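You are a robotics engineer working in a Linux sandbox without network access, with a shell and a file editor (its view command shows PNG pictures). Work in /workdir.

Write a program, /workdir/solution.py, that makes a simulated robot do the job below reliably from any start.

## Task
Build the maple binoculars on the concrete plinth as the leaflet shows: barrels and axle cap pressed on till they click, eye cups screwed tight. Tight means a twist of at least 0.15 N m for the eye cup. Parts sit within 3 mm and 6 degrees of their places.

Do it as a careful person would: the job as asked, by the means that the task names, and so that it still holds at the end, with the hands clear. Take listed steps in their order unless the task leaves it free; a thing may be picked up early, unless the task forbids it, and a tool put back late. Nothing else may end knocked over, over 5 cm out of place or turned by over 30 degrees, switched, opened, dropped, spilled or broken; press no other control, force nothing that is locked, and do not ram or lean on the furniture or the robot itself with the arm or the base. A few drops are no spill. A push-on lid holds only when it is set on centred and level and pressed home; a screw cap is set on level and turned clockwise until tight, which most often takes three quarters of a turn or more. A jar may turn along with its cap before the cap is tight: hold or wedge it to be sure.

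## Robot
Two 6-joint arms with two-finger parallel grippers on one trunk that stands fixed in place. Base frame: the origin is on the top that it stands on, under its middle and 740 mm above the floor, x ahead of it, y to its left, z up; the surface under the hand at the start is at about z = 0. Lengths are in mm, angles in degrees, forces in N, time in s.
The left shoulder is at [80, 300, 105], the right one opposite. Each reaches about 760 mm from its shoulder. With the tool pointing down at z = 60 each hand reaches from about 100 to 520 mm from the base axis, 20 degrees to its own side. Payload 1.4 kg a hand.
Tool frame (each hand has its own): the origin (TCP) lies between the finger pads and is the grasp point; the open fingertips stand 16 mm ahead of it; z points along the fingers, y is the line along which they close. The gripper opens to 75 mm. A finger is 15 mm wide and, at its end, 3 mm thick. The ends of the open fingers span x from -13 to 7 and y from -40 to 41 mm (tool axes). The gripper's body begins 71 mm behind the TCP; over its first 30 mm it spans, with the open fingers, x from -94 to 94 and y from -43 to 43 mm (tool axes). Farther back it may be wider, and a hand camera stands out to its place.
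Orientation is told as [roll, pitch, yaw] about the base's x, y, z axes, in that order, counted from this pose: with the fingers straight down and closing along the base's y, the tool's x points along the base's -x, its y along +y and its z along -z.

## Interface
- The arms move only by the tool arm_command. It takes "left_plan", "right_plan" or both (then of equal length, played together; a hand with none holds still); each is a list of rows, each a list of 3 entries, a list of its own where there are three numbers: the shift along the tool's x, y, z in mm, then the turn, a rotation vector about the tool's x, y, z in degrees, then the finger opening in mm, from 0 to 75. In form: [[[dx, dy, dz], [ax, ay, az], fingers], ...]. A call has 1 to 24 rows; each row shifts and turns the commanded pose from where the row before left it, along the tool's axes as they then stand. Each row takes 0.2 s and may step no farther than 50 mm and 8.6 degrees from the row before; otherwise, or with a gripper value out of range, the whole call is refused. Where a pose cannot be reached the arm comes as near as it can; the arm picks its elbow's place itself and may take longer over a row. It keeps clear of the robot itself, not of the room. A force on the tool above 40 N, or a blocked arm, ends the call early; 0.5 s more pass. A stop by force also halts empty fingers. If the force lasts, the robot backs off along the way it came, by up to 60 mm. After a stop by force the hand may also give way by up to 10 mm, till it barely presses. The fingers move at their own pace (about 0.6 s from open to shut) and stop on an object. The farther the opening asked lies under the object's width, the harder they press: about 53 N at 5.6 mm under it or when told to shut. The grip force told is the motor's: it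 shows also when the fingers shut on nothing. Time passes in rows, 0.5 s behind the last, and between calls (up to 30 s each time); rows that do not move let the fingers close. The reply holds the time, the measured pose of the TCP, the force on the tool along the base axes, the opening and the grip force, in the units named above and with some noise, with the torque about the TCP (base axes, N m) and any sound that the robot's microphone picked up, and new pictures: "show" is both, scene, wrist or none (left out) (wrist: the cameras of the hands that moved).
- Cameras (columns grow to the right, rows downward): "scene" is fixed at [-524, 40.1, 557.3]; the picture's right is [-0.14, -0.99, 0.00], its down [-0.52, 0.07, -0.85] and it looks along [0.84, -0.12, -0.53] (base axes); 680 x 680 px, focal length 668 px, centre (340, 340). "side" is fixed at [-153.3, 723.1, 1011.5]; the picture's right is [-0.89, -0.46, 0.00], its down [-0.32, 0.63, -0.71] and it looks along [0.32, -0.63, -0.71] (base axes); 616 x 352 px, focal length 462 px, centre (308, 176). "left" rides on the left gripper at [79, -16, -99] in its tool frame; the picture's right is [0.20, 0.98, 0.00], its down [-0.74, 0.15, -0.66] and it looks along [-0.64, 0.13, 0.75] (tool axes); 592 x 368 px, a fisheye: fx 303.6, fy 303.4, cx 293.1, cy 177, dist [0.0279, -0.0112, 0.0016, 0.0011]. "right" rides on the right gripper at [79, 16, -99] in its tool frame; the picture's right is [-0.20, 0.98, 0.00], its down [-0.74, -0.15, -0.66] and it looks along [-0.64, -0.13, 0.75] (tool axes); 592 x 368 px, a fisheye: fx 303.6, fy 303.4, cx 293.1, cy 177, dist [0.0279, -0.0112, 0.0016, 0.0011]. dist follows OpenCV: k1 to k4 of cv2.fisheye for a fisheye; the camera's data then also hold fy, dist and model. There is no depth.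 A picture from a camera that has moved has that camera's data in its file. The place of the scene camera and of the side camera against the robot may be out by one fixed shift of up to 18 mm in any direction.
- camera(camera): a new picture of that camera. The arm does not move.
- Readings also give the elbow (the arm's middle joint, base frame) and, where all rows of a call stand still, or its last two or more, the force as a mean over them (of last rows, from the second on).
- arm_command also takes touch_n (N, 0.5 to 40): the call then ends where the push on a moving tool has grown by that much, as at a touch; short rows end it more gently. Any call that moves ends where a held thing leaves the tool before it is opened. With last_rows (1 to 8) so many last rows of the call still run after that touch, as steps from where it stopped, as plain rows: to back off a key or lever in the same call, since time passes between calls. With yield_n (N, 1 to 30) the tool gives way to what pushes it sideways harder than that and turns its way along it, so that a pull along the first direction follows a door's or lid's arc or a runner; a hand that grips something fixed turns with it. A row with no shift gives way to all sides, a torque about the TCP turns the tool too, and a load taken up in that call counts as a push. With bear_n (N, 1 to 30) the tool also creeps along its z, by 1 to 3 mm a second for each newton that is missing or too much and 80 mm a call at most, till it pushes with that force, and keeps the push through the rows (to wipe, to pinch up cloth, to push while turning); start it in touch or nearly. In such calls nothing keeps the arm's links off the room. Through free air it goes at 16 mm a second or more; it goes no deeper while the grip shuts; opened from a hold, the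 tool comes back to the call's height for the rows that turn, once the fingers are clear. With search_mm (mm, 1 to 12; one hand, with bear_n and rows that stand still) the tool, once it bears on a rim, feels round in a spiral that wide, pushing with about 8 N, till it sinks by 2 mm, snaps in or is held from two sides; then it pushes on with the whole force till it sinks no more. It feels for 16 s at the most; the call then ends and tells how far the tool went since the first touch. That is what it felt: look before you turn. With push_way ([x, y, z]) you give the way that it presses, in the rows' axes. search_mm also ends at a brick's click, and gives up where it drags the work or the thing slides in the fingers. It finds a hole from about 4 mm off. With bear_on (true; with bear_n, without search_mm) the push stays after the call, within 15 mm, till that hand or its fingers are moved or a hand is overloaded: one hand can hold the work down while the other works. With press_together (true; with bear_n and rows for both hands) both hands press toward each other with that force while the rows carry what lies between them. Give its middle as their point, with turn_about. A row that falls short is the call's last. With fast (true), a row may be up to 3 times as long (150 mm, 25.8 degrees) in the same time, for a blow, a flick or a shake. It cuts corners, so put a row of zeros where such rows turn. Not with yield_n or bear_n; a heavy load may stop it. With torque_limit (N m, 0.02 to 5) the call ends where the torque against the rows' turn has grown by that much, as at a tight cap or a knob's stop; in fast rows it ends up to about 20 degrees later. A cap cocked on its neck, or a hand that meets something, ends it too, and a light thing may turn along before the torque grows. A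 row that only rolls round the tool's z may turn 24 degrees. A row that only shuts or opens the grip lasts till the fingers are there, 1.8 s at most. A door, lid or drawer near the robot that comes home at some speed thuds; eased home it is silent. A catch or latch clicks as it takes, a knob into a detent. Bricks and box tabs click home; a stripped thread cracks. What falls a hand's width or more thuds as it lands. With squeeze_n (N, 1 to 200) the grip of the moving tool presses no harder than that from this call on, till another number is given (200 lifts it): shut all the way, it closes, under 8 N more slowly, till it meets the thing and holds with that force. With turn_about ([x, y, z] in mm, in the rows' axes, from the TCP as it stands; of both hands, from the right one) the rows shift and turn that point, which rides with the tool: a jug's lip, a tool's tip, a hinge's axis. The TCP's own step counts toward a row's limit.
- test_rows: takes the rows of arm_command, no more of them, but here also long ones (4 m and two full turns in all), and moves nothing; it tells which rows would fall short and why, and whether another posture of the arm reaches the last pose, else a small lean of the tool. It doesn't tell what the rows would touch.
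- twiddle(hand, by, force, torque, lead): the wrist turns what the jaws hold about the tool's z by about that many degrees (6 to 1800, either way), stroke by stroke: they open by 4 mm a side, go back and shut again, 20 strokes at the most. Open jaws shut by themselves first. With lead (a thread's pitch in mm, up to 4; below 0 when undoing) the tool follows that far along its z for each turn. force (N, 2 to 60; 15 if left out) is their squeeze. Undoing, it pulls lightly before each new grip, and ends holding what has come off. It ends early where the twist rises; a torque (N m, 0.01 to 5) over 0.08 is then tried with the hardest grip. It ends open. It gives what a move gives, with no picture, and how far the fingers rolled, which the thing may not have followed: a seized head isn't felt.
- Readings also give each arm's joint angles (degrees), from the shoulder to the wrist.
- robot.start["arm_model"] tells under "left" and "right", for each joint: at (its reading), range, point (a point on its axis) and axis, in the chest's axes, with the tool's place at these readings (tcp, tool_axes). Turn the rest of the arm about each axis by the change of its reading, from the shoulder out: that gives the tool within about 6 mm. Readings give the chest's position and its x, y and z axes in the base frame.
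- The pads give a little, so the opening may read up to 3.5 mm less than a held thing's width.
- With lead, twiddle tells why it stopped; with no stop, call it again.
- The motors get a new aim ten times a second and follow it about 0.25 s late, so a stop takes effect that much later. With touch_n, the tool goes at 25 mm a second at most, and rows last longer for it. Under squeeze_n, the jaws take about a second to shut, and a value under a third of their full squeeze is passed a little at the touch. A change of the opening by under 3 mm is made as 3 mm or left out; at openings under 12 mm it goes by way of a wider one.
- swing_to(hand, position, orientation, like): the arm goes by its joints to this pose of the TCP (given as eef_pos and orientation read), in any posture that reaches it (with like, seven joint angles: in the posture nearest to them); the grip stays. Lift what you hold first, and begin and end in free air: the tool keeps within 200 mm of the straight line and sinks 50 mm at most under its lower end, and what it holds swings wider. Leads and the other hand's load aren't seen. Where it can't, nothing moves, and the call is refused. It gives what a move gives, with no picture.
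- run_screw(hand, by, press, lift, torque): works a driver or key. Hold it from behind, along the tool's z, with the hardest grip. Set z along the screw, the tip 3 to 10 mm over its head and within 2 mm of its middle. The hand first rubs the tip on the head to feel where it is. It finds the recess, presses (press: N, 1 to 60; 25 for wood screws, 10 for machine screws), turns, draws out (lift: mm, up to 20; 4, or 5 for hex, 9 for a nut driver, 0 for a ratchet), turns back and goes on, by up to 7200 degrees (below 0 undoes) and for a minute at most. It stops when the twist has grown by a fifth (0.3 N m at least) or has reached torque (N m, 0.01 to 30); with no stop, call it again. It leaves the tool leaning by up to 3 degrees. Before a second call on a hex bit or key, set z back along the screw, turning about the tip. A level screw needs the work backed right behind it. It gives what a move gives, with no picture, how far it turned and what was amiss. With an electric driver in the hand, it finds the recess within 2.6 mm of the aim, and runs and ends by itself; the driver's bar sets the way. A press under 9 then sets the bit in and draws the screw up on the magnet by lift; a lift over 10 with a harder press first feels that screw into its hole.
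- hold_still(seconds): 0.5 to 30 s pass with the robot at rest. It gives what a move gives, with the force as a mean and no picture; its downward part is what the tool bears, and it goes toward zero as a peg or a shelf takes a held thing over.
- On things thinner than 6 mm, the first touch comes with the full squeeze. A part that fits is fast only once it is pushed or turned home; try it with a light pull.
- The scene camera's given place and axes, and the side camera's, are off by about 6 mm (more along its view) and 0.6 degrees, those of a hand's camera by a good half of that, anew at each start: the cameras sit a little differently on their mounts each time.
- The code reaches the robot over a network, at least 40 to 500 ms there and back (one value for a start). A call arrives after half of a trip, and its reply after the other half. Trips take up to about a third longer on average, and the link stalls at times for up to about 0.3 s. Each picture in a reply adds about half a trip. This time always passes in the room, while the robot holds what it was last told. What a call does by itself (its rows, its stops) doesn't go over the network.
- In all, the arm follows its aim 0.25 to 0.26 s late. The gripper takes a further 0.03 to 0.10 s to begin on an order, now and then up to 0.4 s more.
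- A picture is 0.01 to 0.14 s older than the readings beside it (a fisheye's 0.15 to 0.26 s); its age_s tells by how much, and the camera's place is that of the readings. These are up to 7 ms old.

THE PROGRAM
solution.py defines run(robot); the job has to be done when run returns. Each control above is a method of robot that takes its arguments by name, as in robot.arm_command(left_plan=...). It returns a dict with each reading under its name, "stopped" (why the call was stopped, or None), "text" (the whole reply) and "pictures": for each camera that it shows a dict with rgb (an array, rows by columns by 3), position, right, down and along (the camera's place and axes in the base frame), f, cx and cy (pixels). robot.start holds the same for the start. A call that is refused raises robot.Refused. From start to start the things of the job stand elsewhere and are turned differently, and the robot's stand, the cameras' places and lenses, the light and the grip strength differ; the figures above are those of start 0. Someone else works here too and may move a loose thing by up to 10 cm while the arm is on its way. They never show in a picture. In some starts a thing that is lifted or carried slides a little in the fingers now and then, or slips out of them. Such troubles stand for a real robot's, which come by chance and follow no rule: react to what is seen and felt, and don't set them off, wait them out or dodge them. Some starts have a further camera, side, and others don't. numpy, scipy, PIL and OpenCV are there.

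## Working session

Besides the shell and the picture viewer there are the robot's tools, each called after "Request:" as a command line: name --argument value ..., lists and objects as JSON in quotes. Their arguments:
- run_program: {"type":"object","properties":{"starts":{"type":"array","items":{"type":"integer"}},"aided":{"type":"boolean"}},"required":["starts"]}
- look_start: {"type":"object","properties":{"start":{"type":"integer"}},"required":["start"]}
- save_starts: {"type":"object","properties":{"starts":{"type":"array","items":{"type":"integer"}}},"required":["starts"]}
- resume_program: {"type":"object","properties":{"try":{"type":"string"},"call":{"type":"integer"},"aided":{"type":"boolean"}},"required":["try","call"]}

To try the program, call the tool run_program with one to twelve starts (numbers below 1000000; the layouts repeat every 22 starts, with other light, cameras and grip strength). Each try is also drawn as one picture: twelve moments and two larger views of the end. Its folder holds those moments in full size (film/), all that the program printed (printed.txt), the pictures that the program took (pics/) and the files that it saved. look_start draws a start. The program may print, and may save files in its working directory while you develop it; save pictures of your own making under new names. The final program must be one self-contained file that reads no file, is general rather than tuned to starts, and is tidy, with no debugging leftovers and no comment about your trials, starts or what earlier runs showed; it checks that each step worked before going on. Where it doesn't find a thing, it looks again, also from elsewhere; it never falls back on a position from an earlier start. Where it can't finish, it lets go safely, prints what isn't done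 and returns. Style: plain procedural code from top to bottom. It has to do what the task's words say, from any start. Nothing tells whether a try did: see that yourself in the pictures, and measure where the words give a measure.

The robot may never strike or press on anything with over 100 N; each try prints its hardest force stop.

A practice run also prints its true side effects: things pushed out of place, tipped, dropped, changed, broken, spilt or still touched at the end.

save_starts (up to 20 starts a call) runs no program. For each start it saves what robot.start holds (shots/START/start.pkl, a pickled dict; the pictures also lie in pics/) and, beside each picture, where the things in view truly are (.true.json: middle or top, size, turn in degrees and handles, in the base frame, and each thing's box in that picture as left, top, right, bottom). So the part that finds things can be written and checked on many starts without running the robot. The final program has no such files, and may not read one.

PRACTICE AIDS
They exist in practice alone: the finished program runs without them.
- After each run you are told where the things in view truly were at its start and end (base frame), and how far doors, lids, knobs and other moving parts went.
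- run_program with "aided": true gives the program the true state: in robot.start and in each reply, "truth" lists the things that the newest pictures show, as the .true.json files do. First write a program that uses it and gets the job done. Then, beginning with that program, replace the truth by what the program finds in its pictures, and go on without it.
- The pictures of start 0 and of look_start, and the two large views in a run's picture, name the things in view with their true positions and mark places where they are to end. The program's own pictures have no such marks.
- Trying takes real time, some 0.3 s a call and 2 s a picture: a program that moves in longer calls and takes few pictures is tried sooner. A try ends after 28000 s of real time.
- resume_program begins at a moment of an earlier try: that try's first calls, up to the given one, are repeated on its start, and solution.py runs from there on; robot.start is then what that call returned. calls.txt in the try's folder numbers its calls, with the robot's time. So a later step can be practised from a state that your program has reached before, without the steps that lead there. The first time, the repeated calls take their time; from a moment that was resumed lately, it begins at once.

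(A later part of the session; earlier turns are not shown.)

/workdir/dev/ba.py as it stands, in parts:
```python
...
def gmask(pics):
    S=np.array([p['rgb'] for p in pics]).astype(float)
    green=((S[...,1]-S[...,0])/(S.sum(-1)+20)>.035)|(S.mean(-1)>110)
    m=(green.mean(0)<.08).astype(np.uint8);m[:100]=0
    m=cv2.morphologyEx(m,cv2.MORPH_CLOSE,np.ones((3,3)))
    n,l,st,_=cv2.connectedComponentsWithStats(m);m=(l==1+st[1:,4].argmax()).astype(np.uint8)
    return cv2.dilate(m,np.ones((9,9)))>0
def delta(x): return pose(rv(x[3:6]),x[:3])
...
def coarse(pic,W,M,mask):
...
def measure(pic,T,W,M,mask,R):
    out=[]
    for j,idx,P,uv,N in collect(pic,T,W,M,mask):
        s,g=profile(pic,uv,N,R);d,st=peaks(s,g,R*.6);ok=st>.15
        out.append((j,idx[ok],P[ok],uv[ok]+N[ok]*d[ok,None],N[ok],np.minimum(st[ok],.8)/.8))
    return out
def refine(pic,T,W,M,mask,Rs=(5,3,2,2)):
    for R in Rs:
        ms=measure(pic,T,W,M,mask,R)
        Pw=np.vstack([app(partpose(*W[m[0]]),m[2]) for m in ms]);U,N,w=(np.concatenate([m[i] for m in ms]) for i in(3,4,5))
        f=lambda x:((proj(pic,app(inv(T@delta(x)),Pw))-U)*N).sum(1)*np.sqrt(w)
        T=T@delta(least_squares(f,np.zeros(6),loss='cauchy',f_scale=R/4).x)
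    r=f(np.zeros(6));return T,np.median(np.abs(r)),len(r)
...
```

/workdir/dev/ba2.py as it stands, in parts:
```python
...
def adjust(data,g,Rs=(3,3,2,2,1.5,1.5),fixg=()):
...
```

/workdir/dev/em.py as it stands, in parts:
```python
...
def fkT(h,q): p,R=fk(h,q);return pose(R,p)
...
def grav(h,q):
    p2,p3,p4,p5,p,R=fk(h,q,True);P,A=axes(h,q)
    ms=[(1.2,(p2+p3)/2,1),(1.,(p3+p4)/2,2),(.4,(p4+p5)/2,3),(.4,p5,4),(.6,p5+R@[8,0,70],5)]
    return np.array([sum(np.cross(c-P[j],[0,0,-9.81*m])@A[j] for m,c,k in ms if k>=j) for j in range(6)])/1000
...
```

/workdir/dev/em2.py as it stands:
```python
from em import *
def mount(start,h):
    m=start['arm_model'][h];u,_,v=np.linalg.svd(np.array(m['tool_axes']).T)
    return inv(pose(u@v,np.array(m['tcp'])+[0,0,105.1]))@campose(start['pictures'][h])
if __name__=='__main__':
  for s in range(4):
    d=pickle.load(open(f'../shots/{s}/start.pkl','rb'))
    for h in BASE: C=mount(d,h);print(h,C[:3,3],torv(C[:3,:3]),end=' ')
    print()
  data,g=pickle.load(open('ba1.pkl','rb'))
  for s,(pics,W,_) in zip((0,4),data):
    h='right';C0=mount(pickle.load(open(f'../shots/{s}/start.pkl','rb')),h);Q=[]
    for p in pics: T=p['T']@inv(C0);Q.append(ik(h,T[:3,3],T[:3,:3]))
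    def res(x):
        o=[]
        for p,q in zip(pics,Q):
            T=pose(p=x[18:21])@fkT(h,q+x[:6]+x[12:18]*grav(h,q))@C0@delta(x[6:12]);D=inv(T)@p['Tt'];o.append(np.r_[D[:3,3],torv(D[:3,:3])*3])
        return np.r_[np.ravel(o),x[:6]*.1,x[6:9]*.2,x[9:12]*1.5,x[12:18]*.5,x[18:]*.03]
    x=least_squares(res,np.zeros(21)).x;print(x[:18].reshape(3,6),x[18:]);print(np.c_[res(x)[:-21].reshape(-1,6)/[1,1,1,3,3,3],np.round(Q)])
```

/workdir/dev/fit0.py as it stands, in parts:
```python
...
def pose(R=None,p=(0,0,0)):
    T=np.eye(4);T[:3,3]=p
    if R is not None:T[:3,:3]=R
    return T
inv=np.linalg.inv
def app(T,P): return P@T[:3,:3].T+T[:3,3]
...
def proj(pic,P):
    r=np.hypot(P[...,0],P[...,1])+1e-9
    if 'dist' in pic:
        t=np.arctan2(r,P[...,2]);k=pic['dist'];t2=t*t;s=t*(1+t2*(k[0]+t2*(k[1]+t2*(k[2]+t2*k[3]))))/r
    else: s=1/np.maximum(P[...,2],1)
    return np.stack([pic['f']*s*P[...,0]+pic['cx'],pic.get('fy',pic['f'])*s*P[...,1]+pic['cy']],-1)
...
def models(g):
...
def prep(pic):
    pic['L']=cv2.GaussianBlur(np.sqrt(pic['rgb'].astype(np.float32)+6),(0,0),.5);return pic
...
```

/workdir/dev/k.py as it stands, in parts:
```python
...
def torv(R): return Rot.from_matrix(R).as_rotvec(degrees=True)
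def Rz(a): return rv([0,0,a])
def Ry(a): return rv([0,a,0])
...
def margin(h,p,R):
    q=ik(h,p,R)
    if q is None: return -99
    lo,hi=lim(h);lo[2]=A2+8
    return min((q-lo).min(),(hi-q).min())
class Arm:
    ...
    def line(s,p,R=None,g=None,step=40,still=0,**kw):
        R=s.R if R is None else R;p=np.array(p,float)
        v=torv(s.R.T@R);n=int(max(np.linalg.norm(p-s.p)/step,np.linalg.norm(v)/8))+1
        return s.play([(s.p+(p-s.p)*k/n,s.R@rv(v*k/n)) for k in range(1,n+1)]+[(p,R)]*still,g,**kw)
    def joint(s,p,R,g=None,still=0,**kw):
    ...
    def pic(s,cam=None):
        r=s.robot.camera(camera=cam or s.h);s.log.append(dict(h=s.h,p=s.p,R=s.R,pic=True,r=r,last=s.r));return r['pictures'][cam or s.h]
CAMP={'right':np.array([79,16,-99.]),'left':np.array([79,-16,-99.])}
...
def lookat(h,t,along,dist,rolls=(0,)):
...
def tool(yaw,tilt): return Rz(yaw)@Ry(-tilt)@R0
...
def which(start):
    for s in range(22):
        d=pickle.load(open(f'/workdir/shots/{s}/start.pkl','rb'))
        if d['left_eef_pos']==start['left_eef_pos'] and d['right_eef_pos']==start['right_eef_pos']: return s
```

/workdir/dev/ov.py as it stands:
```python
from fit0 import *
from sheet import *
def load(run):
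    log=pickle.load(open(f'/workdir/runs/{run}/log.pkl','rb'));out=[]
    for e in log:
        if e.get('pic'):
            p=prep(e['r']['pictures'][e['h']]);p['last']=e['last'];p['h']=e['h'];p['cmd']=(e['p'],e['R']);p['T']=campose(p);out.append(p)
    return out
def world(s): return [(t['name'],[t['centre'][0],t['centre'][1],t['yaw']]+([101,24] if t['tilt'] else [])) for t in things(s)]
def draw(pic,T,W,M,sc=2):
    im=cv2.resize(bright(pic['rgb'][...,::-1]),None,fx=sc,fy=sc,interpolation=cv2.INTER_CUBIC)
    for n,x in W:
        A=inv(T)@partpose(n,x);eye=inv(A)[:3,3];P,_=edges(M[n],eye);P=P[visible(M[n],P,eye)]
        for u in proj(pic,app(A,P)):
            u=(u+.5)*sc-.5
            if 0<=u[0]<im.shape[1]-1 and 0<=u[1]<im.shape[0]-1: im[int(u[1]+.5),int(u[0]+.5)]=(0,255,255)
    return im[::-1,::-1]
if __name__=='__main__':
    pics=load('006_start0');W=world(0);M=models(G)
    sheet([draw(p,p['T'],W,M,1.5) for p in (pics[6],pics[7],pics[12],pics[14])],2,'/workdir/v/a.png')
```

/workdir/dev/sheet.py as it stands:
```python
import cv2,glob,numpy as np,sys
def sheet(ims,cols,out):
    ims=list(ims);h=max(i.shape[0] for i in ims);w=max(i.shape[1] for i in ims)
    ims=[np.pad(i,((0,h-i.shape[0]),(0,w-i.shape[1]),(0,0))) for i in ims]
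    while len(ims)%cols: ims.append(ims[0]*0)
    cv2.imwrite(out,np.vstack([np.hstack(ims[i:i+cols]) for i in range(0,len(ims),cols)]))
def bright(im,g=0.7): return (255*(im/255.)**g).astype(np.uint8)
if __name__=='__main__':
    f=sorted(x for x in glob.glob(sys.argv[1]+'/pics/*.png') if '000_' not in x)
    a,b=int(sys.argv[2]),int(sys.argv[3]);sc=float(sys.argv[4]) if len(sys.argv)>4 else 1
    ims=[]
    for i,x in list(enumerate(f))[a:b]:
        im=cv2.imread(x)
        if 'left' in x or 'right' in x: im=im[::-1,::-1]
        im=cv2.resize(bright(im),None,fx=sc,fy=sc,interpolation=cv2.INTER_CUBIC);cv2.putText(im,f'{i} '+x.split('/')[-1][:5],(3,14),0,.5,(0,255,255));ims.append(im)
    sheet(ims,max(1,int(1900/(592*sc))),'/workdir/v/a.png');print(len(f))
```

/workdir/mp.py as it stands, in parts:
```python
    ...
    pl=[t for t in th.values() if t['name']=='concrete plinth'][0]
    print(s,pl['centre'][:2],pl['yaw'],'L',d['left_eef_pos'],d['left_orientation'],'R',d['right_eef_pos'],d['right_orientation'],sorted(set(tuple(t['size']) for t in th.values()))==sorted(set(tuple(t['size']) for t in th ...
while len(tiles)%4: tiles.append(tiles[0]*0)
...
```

Request:
run_program --starts '[9,18]'

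```text
start 9: the program ran to its end; ended at 254 s after 202 calls; force stops 0; side effects: none; picture: runs/008_start9/film.png
truly, at the start (base frame, mm): concrete plinth middle [298.0, -125.0, 16.0], turned -88.0 degrees; axle bridge middle [416.0, -18.0, 37.0], turned 83.0 degrees; eyepiece yoke middle [416.0, -178.0, 6.0], turned -88.0 degrees; lens hood middle [131.0, -14.0, 17.0], turned 30.0 degrees; objective lens middle [283.0, 53.0, 8.0], turned -167.0 degrees; prism housing middle [436.0, 231.0, 39.0], turned 166.0 degrees; lens hood middle [138.0, -139.0, 17.0], turned -56.0 degrees; objective lens middle [186.0, -282.0, 8.0], turned -150.0 degrees; prism housing middle [267.0, -284.0, 39.0], turned 95.0 degrees; long eyepiece middle [217.0, 204.0, 13.0], turned 43.0 degrees; short eyepiece middle [460.0, -460.0, 7.0], turned 70.0 degrees; dioptre ring middle [498.0, -352.0, 6.0], turned -89.0 degrees; focus ring middle [459.0, 114.0, 7.0], turned -157.0 degrees; maple barrel middle [342.0, 319.0, 24.0], turned -69.0 degrees; eye cup middle [252.0, 120.0, 9.0], turned -127.0 degrees; maple barrel middle [380.0, -340.0, 24.0], turned -153.0 degrees
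truly, at the end (base frame, mm): concrete plinth middle [298.0, -125.0, 16.0], turned -88.0 degrees; axle bridge middle [416.0, -18.0, 37.0], turned 83.0 degrees; eyepiece yoke middle [416.0, -178.0, 6.0], turned -88.0 degrees; lens hood middle [131.0, -14.0, 17.0], turned 30.0 degrees; objective lens middle [283.0, 53.0, 8.0], turned -167.0 degrees; prism housing middle [436.0, 231.0, 39.0], turned 166.0 degrees; lens hood middle [138.0, -139.0, 17.0], turned -56.0 degrees; objective lens middle [186.0, -282.0, 8.0], turned -150.0 degrees; prism housing middle [267.0, -284.0, 39.0], turned 95.0 degrees; long eyepiece middle [217.0, 204.0, 13.0], turned 43.0 degrees; short eyepiece middle [460.0, -460.0, 7.0], turned 70.0 degrees; dioptre ring middle [498.0, -352.0, 6.0], turned -89.0 degrees; focus ring middle [459.0, 114.0, 7.0], turned -157.0 degrees; maple barrel middle [342.0, 319.0, 24.0], turned -69.0 degrees; eye cup middle [252.0, 120.0, 9.0], turned -127.0 degrees; maple barrel middle [380.0, -340.0, 24.0], turned -153.0 degrees

start 18: the program ran to its end; ended at 273 s after 202 calls; force stops 0; side effects: none; picture: runs/008_start18/film.png
truly, at the start (base frame, mm): concrete plinth middle [257.0, -93.0, 16.0], turned 28.0 degrees; axle bridge middle [448.0, 15.0, 37.0], turned -113.0 degrees; eyepiece yoke middle [443.0, -143.0, 6.0], turned 166.0 degrees; lens hood middle [413.0, 169.0, 17.0], turned -62.0 degrees; objective lens middle [262.0, 66.0, 8.0], turned -82.0 degrees; prism housing middle [156.0, 130.0, 39.0], turned 60.0 degrees; lens hood middle [399.0, -453.0, 17.0], turned 12.0 degrees; objective lens middle [595.0, -391.0, 8.0], turned 138.0 degrees; prism housing middle [295.0, -433.0, 39.0], turned 147.0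 degrees; long eyepiece middle [326.0, 215.0, 13.0], turned -134.0 degrees; short eyepiece middle [374.0, -384.0, 7.0], turned -148.0 degrees; dioptre ring middle [440.0, -382.0, 6.0], turned -70.0 degrees; focus ring middle [485.0, 207.0, 7.0], turned 150.0 degrees; maple barrel middle [318.0, -290.0, 24.0], turned 60.0 degrees; eye cup middle [387.0, 269.0, 9.0], turned 171.0 degrees; maple barrel middle [178.0, -258.0, 24.0], turned 116.0 degrees
truly, at the end (base frame, mm): concrete plinth middle [257.0, -93.0, 16.0], turned 28.0 degrees; axle bridge middle [448.0, 15.0, 37.0], turned -113.0 degrees; eyepiece yoke middle [443.0, -143.0, 6.0], turned 166.0 degrees; lens hood middle [413.0, 169.0, 17.0], turned -62.0 degrees; objective lens middle [262.0, 66.0, 8.0], turned -82.0 degrees; prism housing middle [156.0, 130.0, 39.0], turned 60.0 degrees; lens hood middle [399.0, -453.0, 17.0], turned 12.0 degrees; objective lens middle [595.0, -391.0, 8.0], turned 138.0 degrees; prism housing middle [295.0, -433.0, 39.0], turned 147.0 degrees; long eyepiece middle [326.0, 215.0, 13.0], turned -134.0 degrees; short eyepiece middle [374.0, -384.0, 7.0], turned -148.0 degrees; dioptre ring middle [440.0, -382.0, 6.0], turned -70.0 degrees; focus ring middle [485.0, 207.0, 7.0], turned 150.0 degrees; maple barrel middle [318.0, -290.0, 24.0], turned 60.0 degrees; eye cup middle [387.0, 269.0, 9.0], turned 171.0 degrees; maple barrel middle [178.0, -258.0, 24.0], turned 116.0 degrees
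```

```bash
cd /workdir/dev; cat > jt.py <<'E'
from k import *
np.set_printoptions(precision=2,linewidth=250)
for s in (9,18):
    out=pickle.load(open(f'../runs/008_start{s}/out.pkl','rb'))
    sg=np.array([1,-1,-1,-1,1,1])
    for tag in 'ABC':
        o=[x for x in out if x[0]==tag];C=np.array([x[1] for x in o]);Q=np.array([x[2] for x in o])
        if s==18 and tag!='B': continue
        for j in range(5): print(s,tag,j,' '.join('%3d'%round(10*x) for x in ((C-Q)*sg)[:,j]))
E
python3 jt.py
cat > ba4.py <<'E'
from ba2 import *
from em2 import *
def autoflip(pics,W,M,mask):
    for n,x in W:
        if n=='prism housing':
            sc=[sum(m[5].sum() for p in pics for m in measure(p,p['Tt'],[(n,[x[0],x[1],x[2]+f])],M,mask,1.5)) for f in(0,180)]
            if sc[1]>sc[0]: x[2]+=180
if __name__=='__main__':
    _,g=pickle.load(open('ba1.pkl','rb'));M=models(g);data=[]
    for s in (9,18):
        pics=load(f'008_start{s}');W=world(s);mask=gmask(pics)
        for p in pics: p['Tt'],e,n=refine(p,coarse(p,W,M,mask),W,M,mask);p['e']=(e,n)
        autoflip(pics,W,M,mask);data.append((pics,W,mask))
    g=adjust(data,g,(3,2,2,1.5,1.5));print({k:round(float(v),1) for k,v in g.items()})
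    for pics,W,_ in data:
        for p in pics: del p['L']
    pickle.dump((data,g),open('ba4.pkl','wb'))
E
time python3 ba4.py
```

```text
9 A 0   7   7   7   7   7   7   7   7   6   7   7   4   5   6   4   4   5   6   5   6   7   7   6   5   5   6   5   6   7   5
9 A 1   9   9   9   9   9   9  10  11  12  12  13  13  14  15  14  15  12  13  13  12  13  14  14  15  16  16  15  16  15  13
9 A 2  19  19  19  18  18  18  14  15  13  11  10  10   9   9  10  11  12  11  11  11  12  12  13  14  13  10  10  11  12  13
9 A 3   9   8   8   8   8   8   9  10  11  12  13  12  13  13  11  12  12  13  11   9  10  11  10  10  11  12  12  10  10   9
9 A 4  15  14  14  14  14  14  13  11  10  11  12  11  12  13  10  11  12  13  10  11  12  13  13  10  10  11  12  13  14  10
9 B 0   5   7   5   7   5   6   5   5   5   6   5   5   6   6   4   7   5   8   7   8
9 B 1  12  12  10  14  14  14  13  13  12  11  12  14  11  13  14   9  12  11  14  12
9 B 2  15  17  17  16  13  14  13  13  15  16  11  10  13  14   9  13  15  14  10  14
9 B 3  10   9   8  11  12  11  10  12  10  10  11  13  11  13  14  12  10  11  14  11
9 B 4  13  13  14  14  12  11  13  10  11  13  14  13  16  12  12  14  11  13  14  15
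9 C 0   3   2   0  -3  -3  -2  -4  -6  -5  -4  -6  -4  -5  -7  -5  -3  -5  -3  -5  -5  -5  -3  -5  -6  -4  -3  -3  -3  -3  -4
9 C 1   8   5   1  -2  -6  -9 -11 -11 -12 -13 -11 -12 -11  -9 -13 -12 -15 -13 -13 -13 -11 -11 -12  -9 -12 -12 -14 -10 -12 -13
9 C 2  10   7   3   0  -4  -5  -8  -6  -6  -2  -6  -7  -9  -9  -6  -7  -4  -6  -7  -7  -8  -4  -6  -8  -9  -5  -7  -9  -7  -7
9 C 3   7   5   1  -2  -6  -9 -11 -12 -13 -15 -13 -13 -11  -8 -11 -11 -12 -11 -11 -11  -8  -9 -10  -8 -11 -10 -13  -8 -10  -9
9 C 4  10   7   4   0  -2  -5  -8 -12 -12 -12 -12 -11 -11 -14 -10 -10 -12 -10 -11 -14 -12 -11 -12 -14 -13 -11 -11 -11 -11 -13
18 B 0   2   5   3   5   5   4   3   5   6   5   4   7   5   8   8   6   8   8   8   9
18 B 1  12  15  14  13  13  15  13  15  11  15  14  13  12  14   9   9  11  13  11  13
18 B 2  15  12  12  14  12  10  10  13  15  11  13  13  14  14  16  18  17  13  12  14
18 B 3  14  16  15  14  13  16  17  17  14  16  15  16  17  16  11  12  12  16  14  14
18 B 4   7  10   7   9  11   7   7   7  11   9   9  11  10  12  12   9  12  10  12  12
3 0.30142090902958196
2 0.2179840181659992
2 0.21128865001614447
1.5 0.2061103036021787
1.5 0.2045161031636821
{'pl_x': 95.2, 'pl_y': 45.3, 'pl_c': 5.2, 'pl_h': 31.1, 'S': 52.0, 'rec_r': 28.4, 'rec_z': 21.9, 'ho_r': 27.7, 'ho_z': 24.3, 'ho_r2': 23.1, 'ho_h': 31.8, 'ho_r3': 21.0, 'ho_z2': 24.7, 'ho_r4': 17.6, 'le_r': 20.3, 'le_h': 12.9, 'ba_r': 27.5, 'ba_z1': 18.2, 'ba_r1': 28.4, 'ba_z2': 52.5, 'ba_r2': 21.4, 'ba_r3': 7.8, 'ba_h': 74.6, 'ba_r4': 24.1, 'ba_z4': 15.8, 'br_r': 20.9, 'br_x': 51.9, 'br_h': 8.5, 'br_s': 52.1, 'br_hr': 8.0, 'dw_x': 30.1, 'dw_r': 3.9, 'dw_h': 17.1, 'ax_r': 3.3, 'ax_h': 72.0, 'pr_r': 23.8, 'pr_x': 19.6, 'pr_r2': 16.6, 'pr_h': 31.2, 'pin_x': 20.0, 'pin_r': 3.2, 'pin_h': 77.2, 'yo_r': 14.9, 'yo_x': 31.8,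 'yo_h': 9.6, 'yo_s': 32.0, 'yo_hr': 3.9, 'fo_r': 12.9, 'fo_h': 11.8, 'fo_hr': 3.8, 'di_r': 12.8, 'di_h': 10.9, 'di_hr': 3.7, 'lo_r': 12.0, 'lo_h': 25.3, 'lo_hr': 3.5, 'sh_r': 12.0, 'sh_h': 13.2, 'sh_hr': 4.0, 'cu_r': 12.7, 'cu_z': 15.9, 'cu_r2': 15.2, 'cu_h': 16.3, 'cu_r3': 8.0, 'cu_z3': 11.1, 'cu_r4': 6.4, 'ca_r': 7.5, 'ca_z': 9.8, 'ca_r2': 4.7, 'ca_h': 13.9}
real	1m27.147s
user	1m30.464s
sys	0m3.531s
```

```bash
cd /workdir/dev; cat > em3.py <<'E'
from em2 import *
data,g=pickle.load(open('ba4.pkl','rb'))
for s,(pics,W,_) in zip((9,18),data):
    h='right';C0=mount(pickle.load(open(f'../shots/{s}/start.pkl','rb')),h);Q=[];S=[]
    for p in pics:
        T=p['T']@inv(C0);q=ik(h,T[:3,3],T[:3,:3]);Q.append(q);S.append(np.clip((ik(h,*p['cmd'])-q-[0,0,-.3,0,0,0])/[.4,1,.8,1,1,.8],-1,1))
    Q=np.array(Q);Gv=np.array([grav(h,q) for q in Q]);n=np.array([p['e'][1] for p in pics]);w=np.clip(n/800,.2,1)
    blocks=dict(off=(6,.1),cam=(6,np.array([.2]*3+[1.5]*3)),base=(3,.03),tilt=(2,.2),grav=(6,.3),play=(6,.5),gain=(6,.1),ecc=(12,.3),link=(9,.2))
    def fit(use,show=False):
        def un(x):
            d={k:np.zeros(v[0]) for k,v in blocks.items()};i=0
            for k in use: d[k]=x[i:i+blocks[k][0]];i+=blocks[k][0]
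            return d
        def res(x):
            d=un(x);o=[]
            for p,q,gv,sg in zip(pics,Q,Gv,S):
                qq=q+d['off']+d['grav']*gv+d['play']*sg+d['gain']*(q-Q.mean(0))/100+d['ecc'][:6]*np.sin(np.radians(q))+d['ecc'][6:]*np.cos(np.radians(q))
                T=fkT(h,qq);l=d['link']
                T[:3,3]+=Rz(qq[0])@(l[:3]+Ry(qq[1])@[l[3],0,l[4]]+Ry(qq[1]+qq[2])@[l[5],0,l[6]]+Ry(qq[1:4].sum())@[l[7],0,l[8]])
                T=pose(rv(np.r_[d['tilt'],0]),d['base'])@T@C0@delta(d['cam']);D=inv(T)@p['Tt'];o.append(np.r_[D[:3,3],torv(D[:3,:3])*3])
            return np.concatenate([np.ravel(np.array(o)*w[:,None])]+[d[k]*blocks[k][1] for k in use])
        x=least_squares(res,np.zeros(sum(blocks[k][0] for k in use)),loss='soft_l1').x;r=res(x)[:6*len(pics)].reshape(-1,6)/[1,1,1,3,3,3]
        print(s,use[3:],'mad',np.median(np.abs(r),0)*1.48)
        if show:
            for k in use: print('    ',k,un(x)[k])
        return r
    b=['off','cam','base'];fit(b)
    for k in('tilt','grav','play','gain','ecc','link'): fit(b+[k])
    fit(b+['tilt','grav','play'],True);r=fit(b+['tilt','grav','play','gain'],True)
E
python3 em3.py
```

```text
9 [] mad [0.61 0.48 0.36 0.16 0.19 0.16]
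9 ['tilt'] mad [0.53 0.3  0.32 0.14 0.18 0.14]
9 ['grav'] mad [0.55 0.47 0.33 0.13 0.2  0.11]
9 ['play'] mad [0.36 0.41 0.33 0.16 0.15 0.09]
9 ['gain'] mad [0.55 0.44 0.37 0.14 0.15 0.13]
9 ['ecc'] mad [0.5  0.44 0.37 0.13 0.16 0.1 ]
9 ['link'] mad [0.48 0.37 0.41 0.14 0.2  0.16]
9 ['tilt', 'grav', 'play'] mad [0.28 0.23 0.27 0.05 0.1  0.06]
     off [-0.17 -0.18  0.35  0.2  -0.77  1.82]
     cam [ 0.27  1.3   0.95  0.25 -0.02 -0.02]
     base [ 3.66 -3.67 -2.66]
     tilt [-0.14 -0.61]
     grav [-0.    0.05 -0.01  0.56  0.93  0.61]
     play [-0.17 -0.06 -0.04 -0.09 -0.14 -0.12]
9 ['tilt', 'grav', 'play', 'gain'] mad [0.29 0.2  0.28 0.06 0.08 0.05]
     off [-0.18 -0.19  0.34  0.04 -0.77  1.81]
     cam [ 0.24  1.42  0.66  0.25 -0.02 -0.02]
     base [ 3.47 -3.58 -2.21]
     tilt [-0.11 -0.66]
     grav [-0.    0.07  0.01  0.59  1.07 -0.09]
     play [-0.15 -0.05 -0.04 -0.09 -0.14 -0.1 ]
     gain [-0.51 -0.41 -0.1   0.2  -0.03 -0.1 ]
18 [] mad [0.48 0.36 0.35 0.17 0.16 0.17]
18 ['tilt'] mad [0.45 0.41 0.41 0.11 0.15 0.14]
18 ['grav'] mad [0.44 0.33 0.41 0.09 0.18 0.1 ]
18 ['play'] mad [0.34 0.31 0.37 0.18 0.14 0.14]
18 ['gain'] mad [0.37 0.38 0.43 0.1  0.16 0.12]
18 ['ecc'] mad [0.35 0.38 0.44 0.1  0.17 0.12]
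18 ['link'] mad [0.51 0.3  0.41 0.17 0.16 0.15]
18 ['tilt', 'grav', 'play'] mad [0.32 0.25 0.35 0.06 0.08 0.07]
     off [-0.76 -0.01  0.88 -0.51 -3.11  1.41]
     cam [ 0.3  -2.25  0.2  -0.04 -0.1  -0.1 ]
     base [ 0.46 -4.78 -1.86]
     tilt [-0.15 -0.69]
     grav [-0.    0.06 -0.09  0.58  0.92  0.58]
     play [-0.18 -0.05 -0.04 -0.08 -0.11 -0.08]
18 ['tilt', 'grav', 'play', 'gain'] mad [0.27 0.22 0.32 0.07 0.08 0.07]
     off [-0.77  0.11  0.69 -0.61 -3.09  1.4 ]
     cam [ 0.28 -2.16  0.06 -0.03 -0.1  -0.1 ]
     base [ 0.27 -4.66 -1.4 ]
     tilt [-0.11 -0.72]
     grav [ 0.    0.04 -0.04  0.56  1.35  0.39]
     play [-0.16 -0.05 -0.04 -0.08 -0.12 -0.12]
     gain [-0.31  0.14 -0.12  0.11  0.25  0.05]
```

```bash
cd /workdir
cat > solution.py <<'E'
import sys;sys.path.insert(0,'/workdir/dev')
from k import *
def run(robot):
    log=[];A=Arm(robot,'right',log);B=Arm(robot,'left',log)
    B.joint([260,230,160],tool(-20,10));B.joint([250,90,170],tool(-45,5),still=2)
    A.line(A.p+[0,0,25]);A.joint([200,-250,190],tool(20,20))
    def view(t):
        best=None
        for az in range(40,110,5):
          for el in range(-20,30,5):
            m,p,R=lookat('right',np.array(t,float),Rz(az)@Ry(el)@[1,0,0],290)
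            R2=R@Ry(-20);p=p+R@CAMP['right']-R2@CAMP['right'];m=margin('right',p,R2)
            if m>4 and (p+R2@CAMP['right'])[2]>110 and p[2]>110 and np.hypot(p[0]-60,p[1]+300)>110:
                c=abs(el)+.3*abs(az-80)
                if best is None or c<best[0]: best=(c,p,R2)
        A.joint(best[1],best[2],still=3);A.pic();log[-1]['other']=B.r
    view([250,90,250])
    for yaw,g in((-10,75),(40,75),(-90,75),(-90,0),(-150,0)):
        B.joint([250,90,160],tool(yaw,0),g=g,still=3);A.r=B.r;A.pic();log[-1]['other']=B.r
    pickle.dump(log,open('log.pkl','wb'))
E
```

```text
(no output)
```

Request:
run_program --starts '[9]'

```text
start 9: the program ran to its end; ended at 24 s after 16 calls; force stops 0; side effects: none; picture: runs/009_start9/film.png
truly, at the start (base frame, mm): concrete plinth middle [298.0, -125.0, 16.0], turned -88.0 degrees; axle bridge middle [416.0, -18.0, 37.0], turned 83.0 degrees; eyepiece yoke middle [416.0, -178.0, 6.0], turned -88.0 degrees; lens hood middle [131.0, -14.0, 17.0], turned 30.0 degrees; objective lens middle [283.0, 53.0, 8.0], turned -167.0 degrees; prism housing middle [436.0, 231.0, 39.0], turned 166.0 degrees; lens hood middle [138.0, -139.0, 17.0], turned -56.0 degrees; objective lens middle [186.0, -282.0, 8.0], turned -150.0 degrees; prism housing middle [267.0, -284.0, 39.0], turned 95.0 degrees; long eyepiece middle [217.0, 204.0, 13.0], turned 43.0 degrees; short eyepiece middle [460.0, -460.0, 7.0], turned 70.0 degrees; dioptre ring middle [498.0, -352.0, 6.0], turned -89.0 degrees; focus ring middle [459.0, 114.0, 7.0], turned -157.0 degrees; maple barrel middle [342.0, 319.0, 24.0], turned -69.0 degrees; eye cup middle [252.0, 120.0, 9.0], turned -127.0 degrees; maple barrel middle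 [380.0, -340.0, 24.0], turned -153.0 degrees
truly, at the end (base frame, mm): concrete plinth middle [298.0, -125.0, 16.0], turned -88.0 degrees; axle bridge middle [416.0, -18.0, 37.0], turned 83.0 degrees; eyepiece yoke middle [416.0, -178.0, 6.0], turned -88.0 degrees; lens hood middle [131.0, -14.0, 17.0], turned 30.0 degrees; objective lens middle [283.0, 53.0, 8.0], turned -167.0 degrees; prism housing middle [436.0, 231.0, 39.0], turned 166.0 degrees; lens hood middle [138.0, -139.0, 17.0], turned -56.0 degrees; objective lens middle [186.0, -282.0, 8.0], turned -150.0 degrees; prism housing middle [267.0, -284.0, 39.0], turned 95.0 degrees; long eyepiece middle [217.0, 204.0, 13.0], turned 43.0 degrees; focus ring middle [459.0, 114.0, 7.0], turned -157.0 degrees; maple barrel middle [342.0, 319.0, 24.0], turned -69.0 degrees; eye cup middle [252.0, 120.0, 9.0], turned -127.0 degrees; maple barrel middle [380.0, -340.0, 24.0], turned -153.0 degrees; eye cup middle [291.0, -360.0, 9.0], turned -157.0 degrees; axle cap middle [401.0, -501.0, 7.0], turned 56.0 degrees
1.5 l cmd [260. 230. 160.] [  0. -10. -20.] err [-1.5 -0.6  2.9] [-0.8  0.9  0.3] F [2.9, 0.4, 4.0] w 74.9 0.0 
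3.2 l cmd [250.  90. 170.] [  0.  -5. -45.] err [-1.5  0.  -1.4] [-1.   0.1 -0.8] F [-5.0, 6.0, -4.8] w 74.9 0.2 
4.0 r cmd [ 399.2 -291.7  147.7] [ 1.3  0.5 -0.4] err [ 4.4 -0.2  0.4] [ 0.1 -1.8  0. ] F [-5.8, 0.0, -3.4] w 74.9 0.1 
5.8 r cmd [ 200. -250.  190.] [  0. -20.  20.] err [-5.4 -1.5  5. ] [ 0.7  1.1 -0.8] F [1.2, -1.5, 4.2] w 74.9 0.0 
9.4 r cmd [215.  -75.  288.9] [-22.5 -66.8 108.4] err [ 5.3 -2.3 -0.8] [-1.   1.2 -1.6] F [2.6, -0.5, 4.7] w 74.9 0.0 
11.7 l cmd [250.  90. 160.] [ -0.   0. -10.] err [-1.4 -2.6  1. ] [-1.1 -0.7 -1.2] F [-4.0, 1.2, -1.8] w 74.9 0.0 
14.4 l cmd [250.  90. 160.] [-0.  0. 40.] err [ 0.9 -5.2 -2. ] [-0.2  0.4 -1.3] F [4.8, -5.1, 2.4] w 74.9 0.0 
19.1 l cmd [250.  90. 160.] [  0.   0. -90.] err [-1.2  2.2 -0.8] [-0.9 -0.1  1.1] F [-3.1, 7.4, -5.1] w 74.9 0.0 
20.9 l cmd [250.  90. 160.] [  0.   0. -90.] err [-1.3  1.5 -1.4] [-0.8 -0.   1. ] F [-2.7, 4.5, -3.3] w 0.0 37.6 
23.8 l cmd [250.  90. 160.] [   0.    0. -150.] err [ 2.4 -2.5 -3.3] [0.2 0.7 1.1] F [4.8, -4.1, 3.8] w 0.0 37.9
```

```bash
cd /workdir; python3 dev/sheet.py runs/009_start9 0 6 1.5
```

```text
6
```

View /workdir/v/a.png

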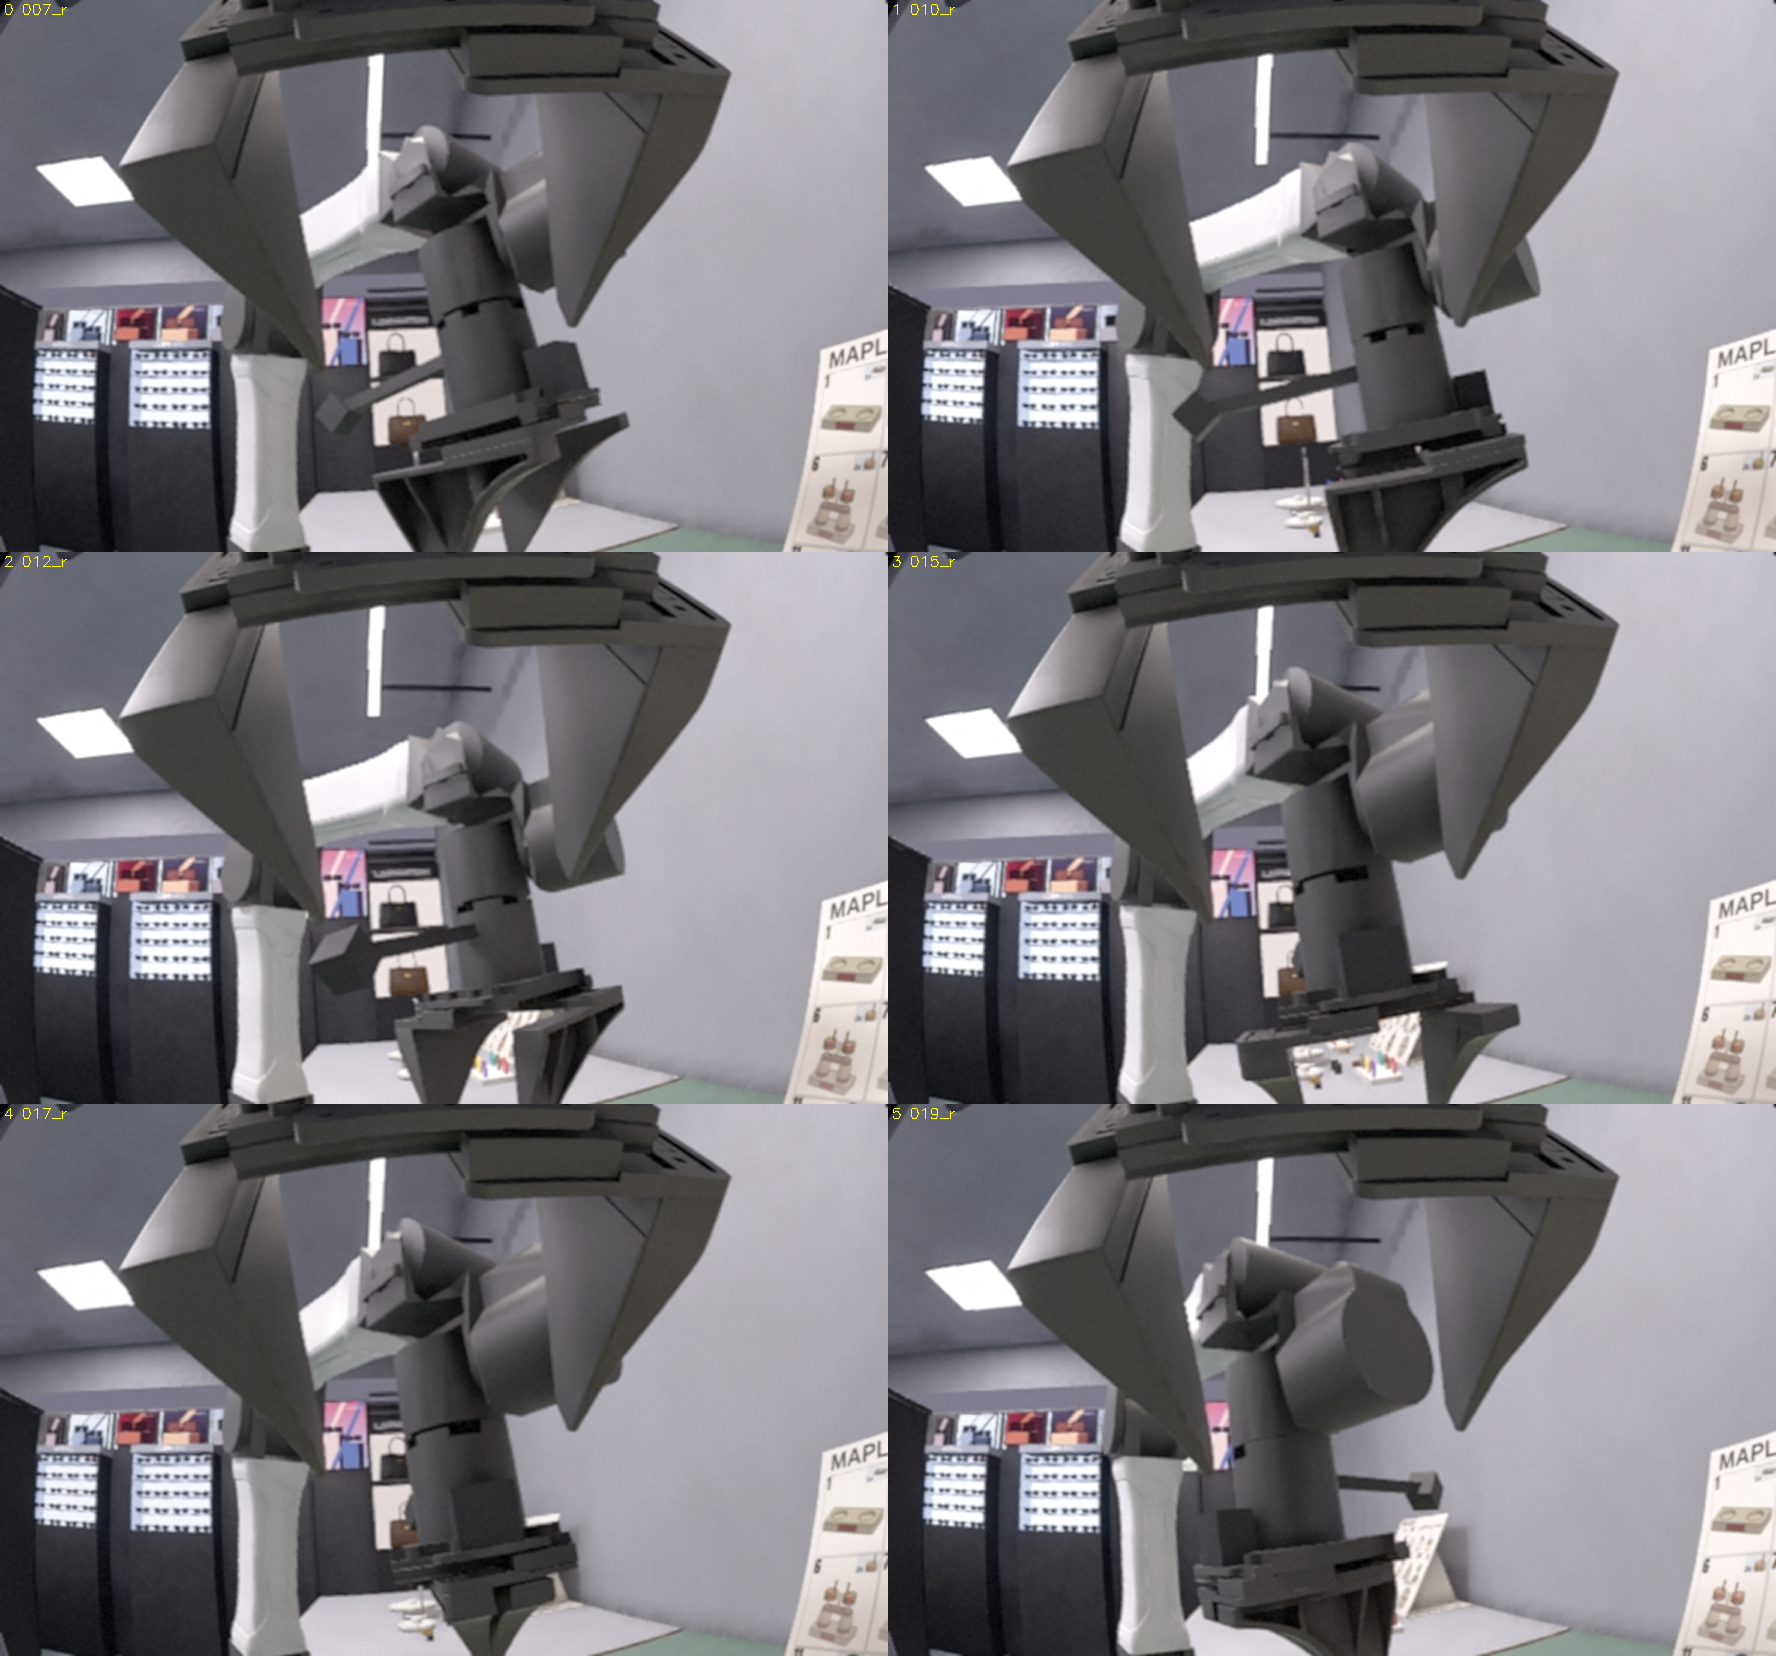

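```bash
cd /workdir; cat > solution.py <<'E'
import sys;sys.path.insert(0,'/workdir/dev')
from k import *
def run(robot):
    log=[];A=Arm(robot,'right',log);B=Arm(robot,'left',log);A.v=B.v=False
    B.joint([260,230,160],tool(-20,10));B.joint([250,110,165],tool(-45,5),still=2)
    A.line(A.p+[0,0,25]);A.joint([200,-250,190],tool(20,20))
    best=None
    for az in range(50,100,5):
      for el in range(-10,30,5):
        m,p,R=lookat('right',np.array([250,110,195.]),Rz(az)@Ry(el)@[1,0,0],260)
        if m>3 and np.hypot(p[0]-60,p[1]+300)>110:
            c=abs(el)+.1*abs(az-70)
            if best is None or c<best[0]: best=(c,p,R,az)
    A.joint(best[1],best[2],still=3);az=best[3]
    for yaw,g in((az-90,0),(az-90,75),(az-180,0),(az-180,40)):
        B.joint([250,110,160],tool(yaw,0),g=g,still=3);A.r=B.r;A.pic();log[-1]['other']=B.r
    pickle.dump(log,open('log.pkl','wb'))
E
```

```text
(no output)
```

Request:
run_program --starts '[9]'

```text
start 9: the program ran to its end; ended at 18 s after 13 calls; force stops 0; side effects: none; picture: runs/010_start9/film.png
truly, at the start (base frame, mm): concrete plinth middle [298.0, -125.0, 16.0], turned -88.0 degrees; axle bridge middle [416.0, -18.0, 37.0], turned 83.0 degrees; eyepiece yoke middle [416.0, -178.0, 6.0], turned -88.0 degrees; lens hood middle [131.0, -14.0, 17.0], turned 30.0 degrees; objective lens middle [283.0, 53.0, 8.0], turned -167.0 degrees; prism housing middle [436.0, 231.0, 39.0], turned 166.0 degrees; lens hood middle [138.0, -139.0, 17.0], turned -56.0 degrees; objective lens middle [186.0, -282.0, 8.0], turned -150.0 degrees; prism housing middle [267.0, -284.0, 39.0], turned 95.0 degrees; long eyepiece middle [217.0, 204.0, 13.0], turned 43.0 degrees; short eyepiece middle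 [460.0, -460.0, 7.0], turned 70.0 degrees; dioptre ring middle [498.0, -352.0, 6.0], turned -89.0 degrees; focus ring middle [459.0, 114.0, 7.0], turned -157.0 degrees; maple barrel middle [342.0, 319.0, 24.0], turned -69.0 degrees; eye cup middle [252.0, 120.0, 9.0], turned -127.0 degrees; maple barrel middle [380.0, -340.0, 24.0], turned -153.0 degrees
truly, at the end (base frame, mm): concrete plinth middle [298.0, -125.0, 16.0], turned -88.0 degrees; axle bridge middle [416.0, -18.0, 37.0], turned 83.0 degrees; eyepiece yoke middle [416.0, -178.0, 6.0], turned -88.0 degrees; lens hood middle [131.0, -14.0, 17.0], turned 30.0 degrees; objective lens middle [283.0, 53.0, 8.0], turned -167.0 degrees; prism housing middle [436.0, 231.0, 39.0], turned 166.0 degrees; lens hood middle [138.0, -139.0, 17.0], turned -56.0 degrees; objective lens middle [186.0, -282.0, 8.0], turned -150.0 degrees; prism housing middle [267.0, -284.0, 39.0], turned 95.0 degrees; long eyepiece middle [217.0, 204.0, 13.0], turned 43.0 degrees; focus ring middle [459.0, 114.0, 7.0], turned -157.0 degrees; maple barrel middle [342.0, 319.0, 24.0], turned -69.0 degrees; eye cup middle [252.0, 120.0, 9.0], turned -127.0 degrees; maple barrel middle [380.0, -340.0, 24.0], turned -153.0 degrees; eye cup middle [291.0, -360.0, 9.0], turned -157.0 degrees; leaflet middle [607.0, -98.0, 133.0], turned -89.0 degrees
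```

```bash
cd /workdir/dev; cat > gr.py <<'E'
from ov import *
pics=load('010_start9');ims=[]
for i,p in enumerate(pics):
    l=p['last'];T=pose(rpy(l['left_orientation']),l['left_eef_pos'])
    s=3;a,z=np.meshgrid(np.arange(-120,110,1/s),np.arange(-150,35,1/s))
    P=np.stack([a,0*a,z],-1) if i<2 else np.stack([0*a,a,z],-1)
    if i==1: P[...,1]=-37.5
    uv=proj(p,app(inv(p['T'])@T,P)).astype(np.float32)
    im=bright(cv2.remap(np.ascontiguousarray(p['rgb'][...,::-1]),uv[...,0],uv[...,1],cv2.INTER_CUBIC),.6)
    for x in range(-120,110,20):
        cv2.line(im,((x+120)*s,0),((x+120)*s,999),(0,200,255),1);cv2.putText(im,str(x),((x+120)*s+2,12),0,.4,(0,0,255))
    for x in range(-140,35,20):
        cv2.line(im,(0,(x+150)*s),(999,(x+150)*s),(0,200,255),1);cv2.putText(im,str(x),(2,(x+150)*s-2),0,.4,(0,0,255))
    ims.append(im)
sheet(ims,2,'../v/a.png')
E
python3 gr.py
```

```text
(no output)
```

View /workdir/v/a.png

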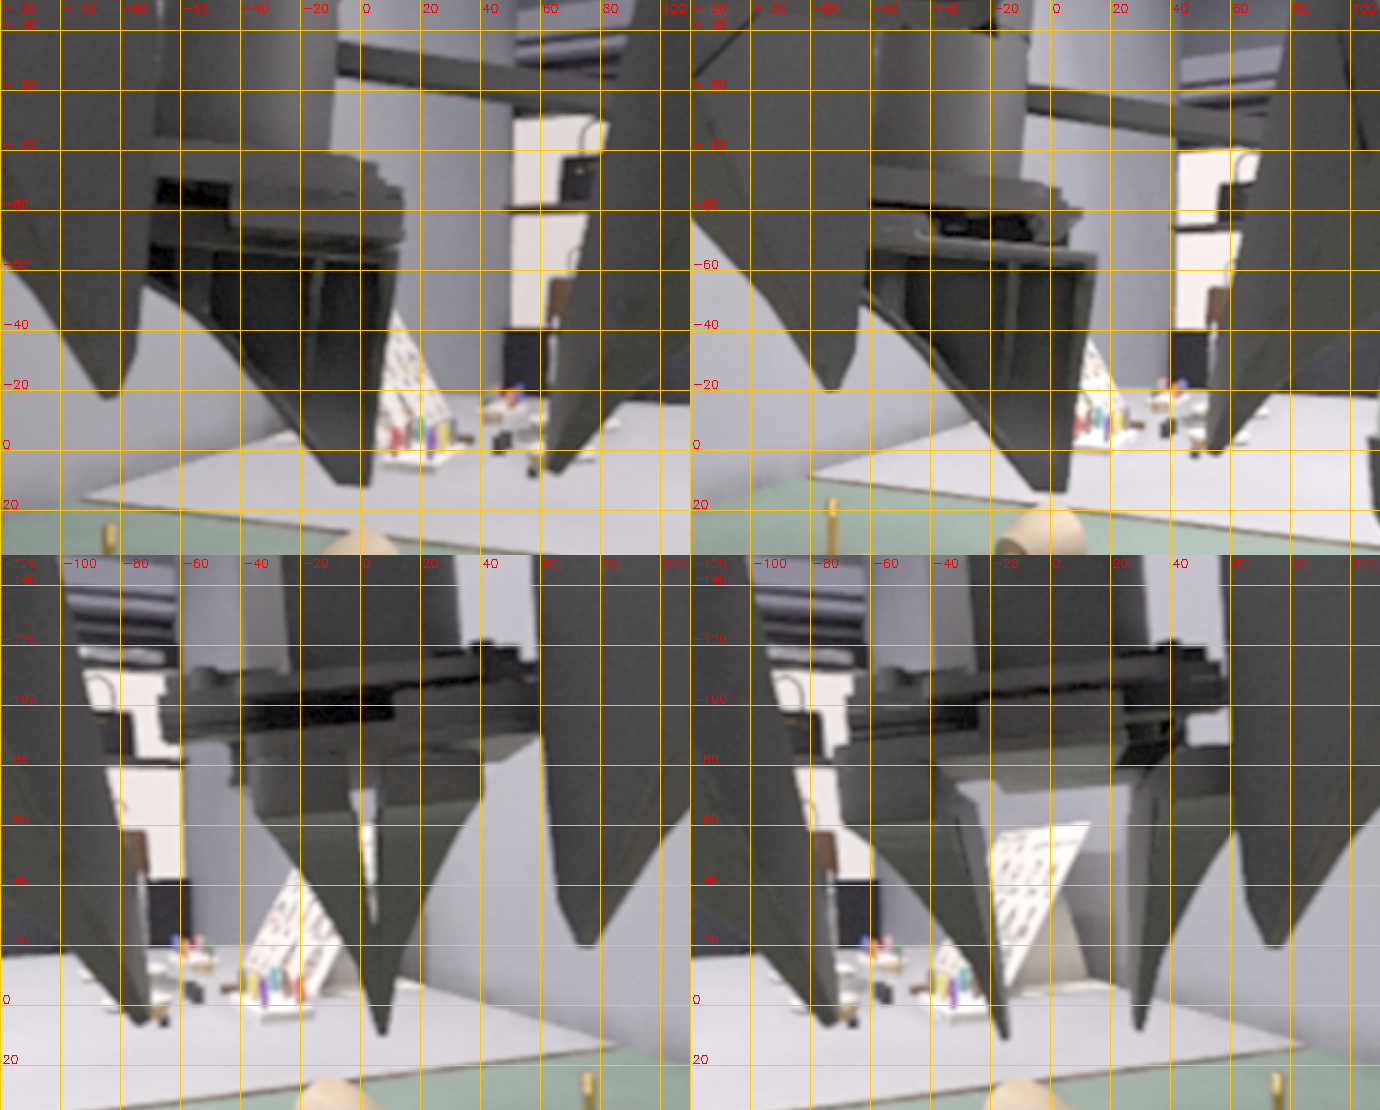

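```bash
cd /workdir/dev; cat > gr2.py <<'E'
from ov import *
from em2 import mount
def load7(s):
    log,_=pickle.load(open(f'/workdir/runs/007_start{s}/log.pkl','rb'));out=[]
    for e in log:
        if e.get('pic'):
            p=prep(e['r']['pictures'][e['h']]);p['w']=e['last']['right_gripper_width'];out.append(p)
    return out,mount(pickle.load(open(f'../shots/{s}/start.pkl','rb')),'right')
if __name__=='__main__':
    pics,C=load7(4);ims=[]
    for i in (7,2,4,6):
        p=pics[i];s=2;im=cv2.resize(bright(p['rgb'][110:,90:530,::-1],.5),None,fx=s,fy=s,interpolation=cv2.INTER_CUBIC)
        for sg in(1,-1):
            for v in([5,0,16],[-7,0,16],[13,3,-60],[13,32,-60],[-30,0,-16],[-50,0,-41],[0,0,0]):
                u=(proj(p,app(inv(C),np.array([v[0],sg*(v[1]+p['w']/2),v[2]])))-[90,110]+.5)*s
                cv2.circle(im,tuple(u.astype(int)),2,(0,255,255),-1)
        for x in range(100,530,50): cv2.putText(im,f'|{x}',((x-90)*s,12),0,.4,(0,0,255))
        for y in range(150,368,50): cv2.putText(im,f'_{y}',(0,(y-110)*s),0,.4,(0,0,255))
        ims.append(im)
    sheet(ims,2,'../v/a.png')
E
python3 gr2.py
```

```text
(no output)
```

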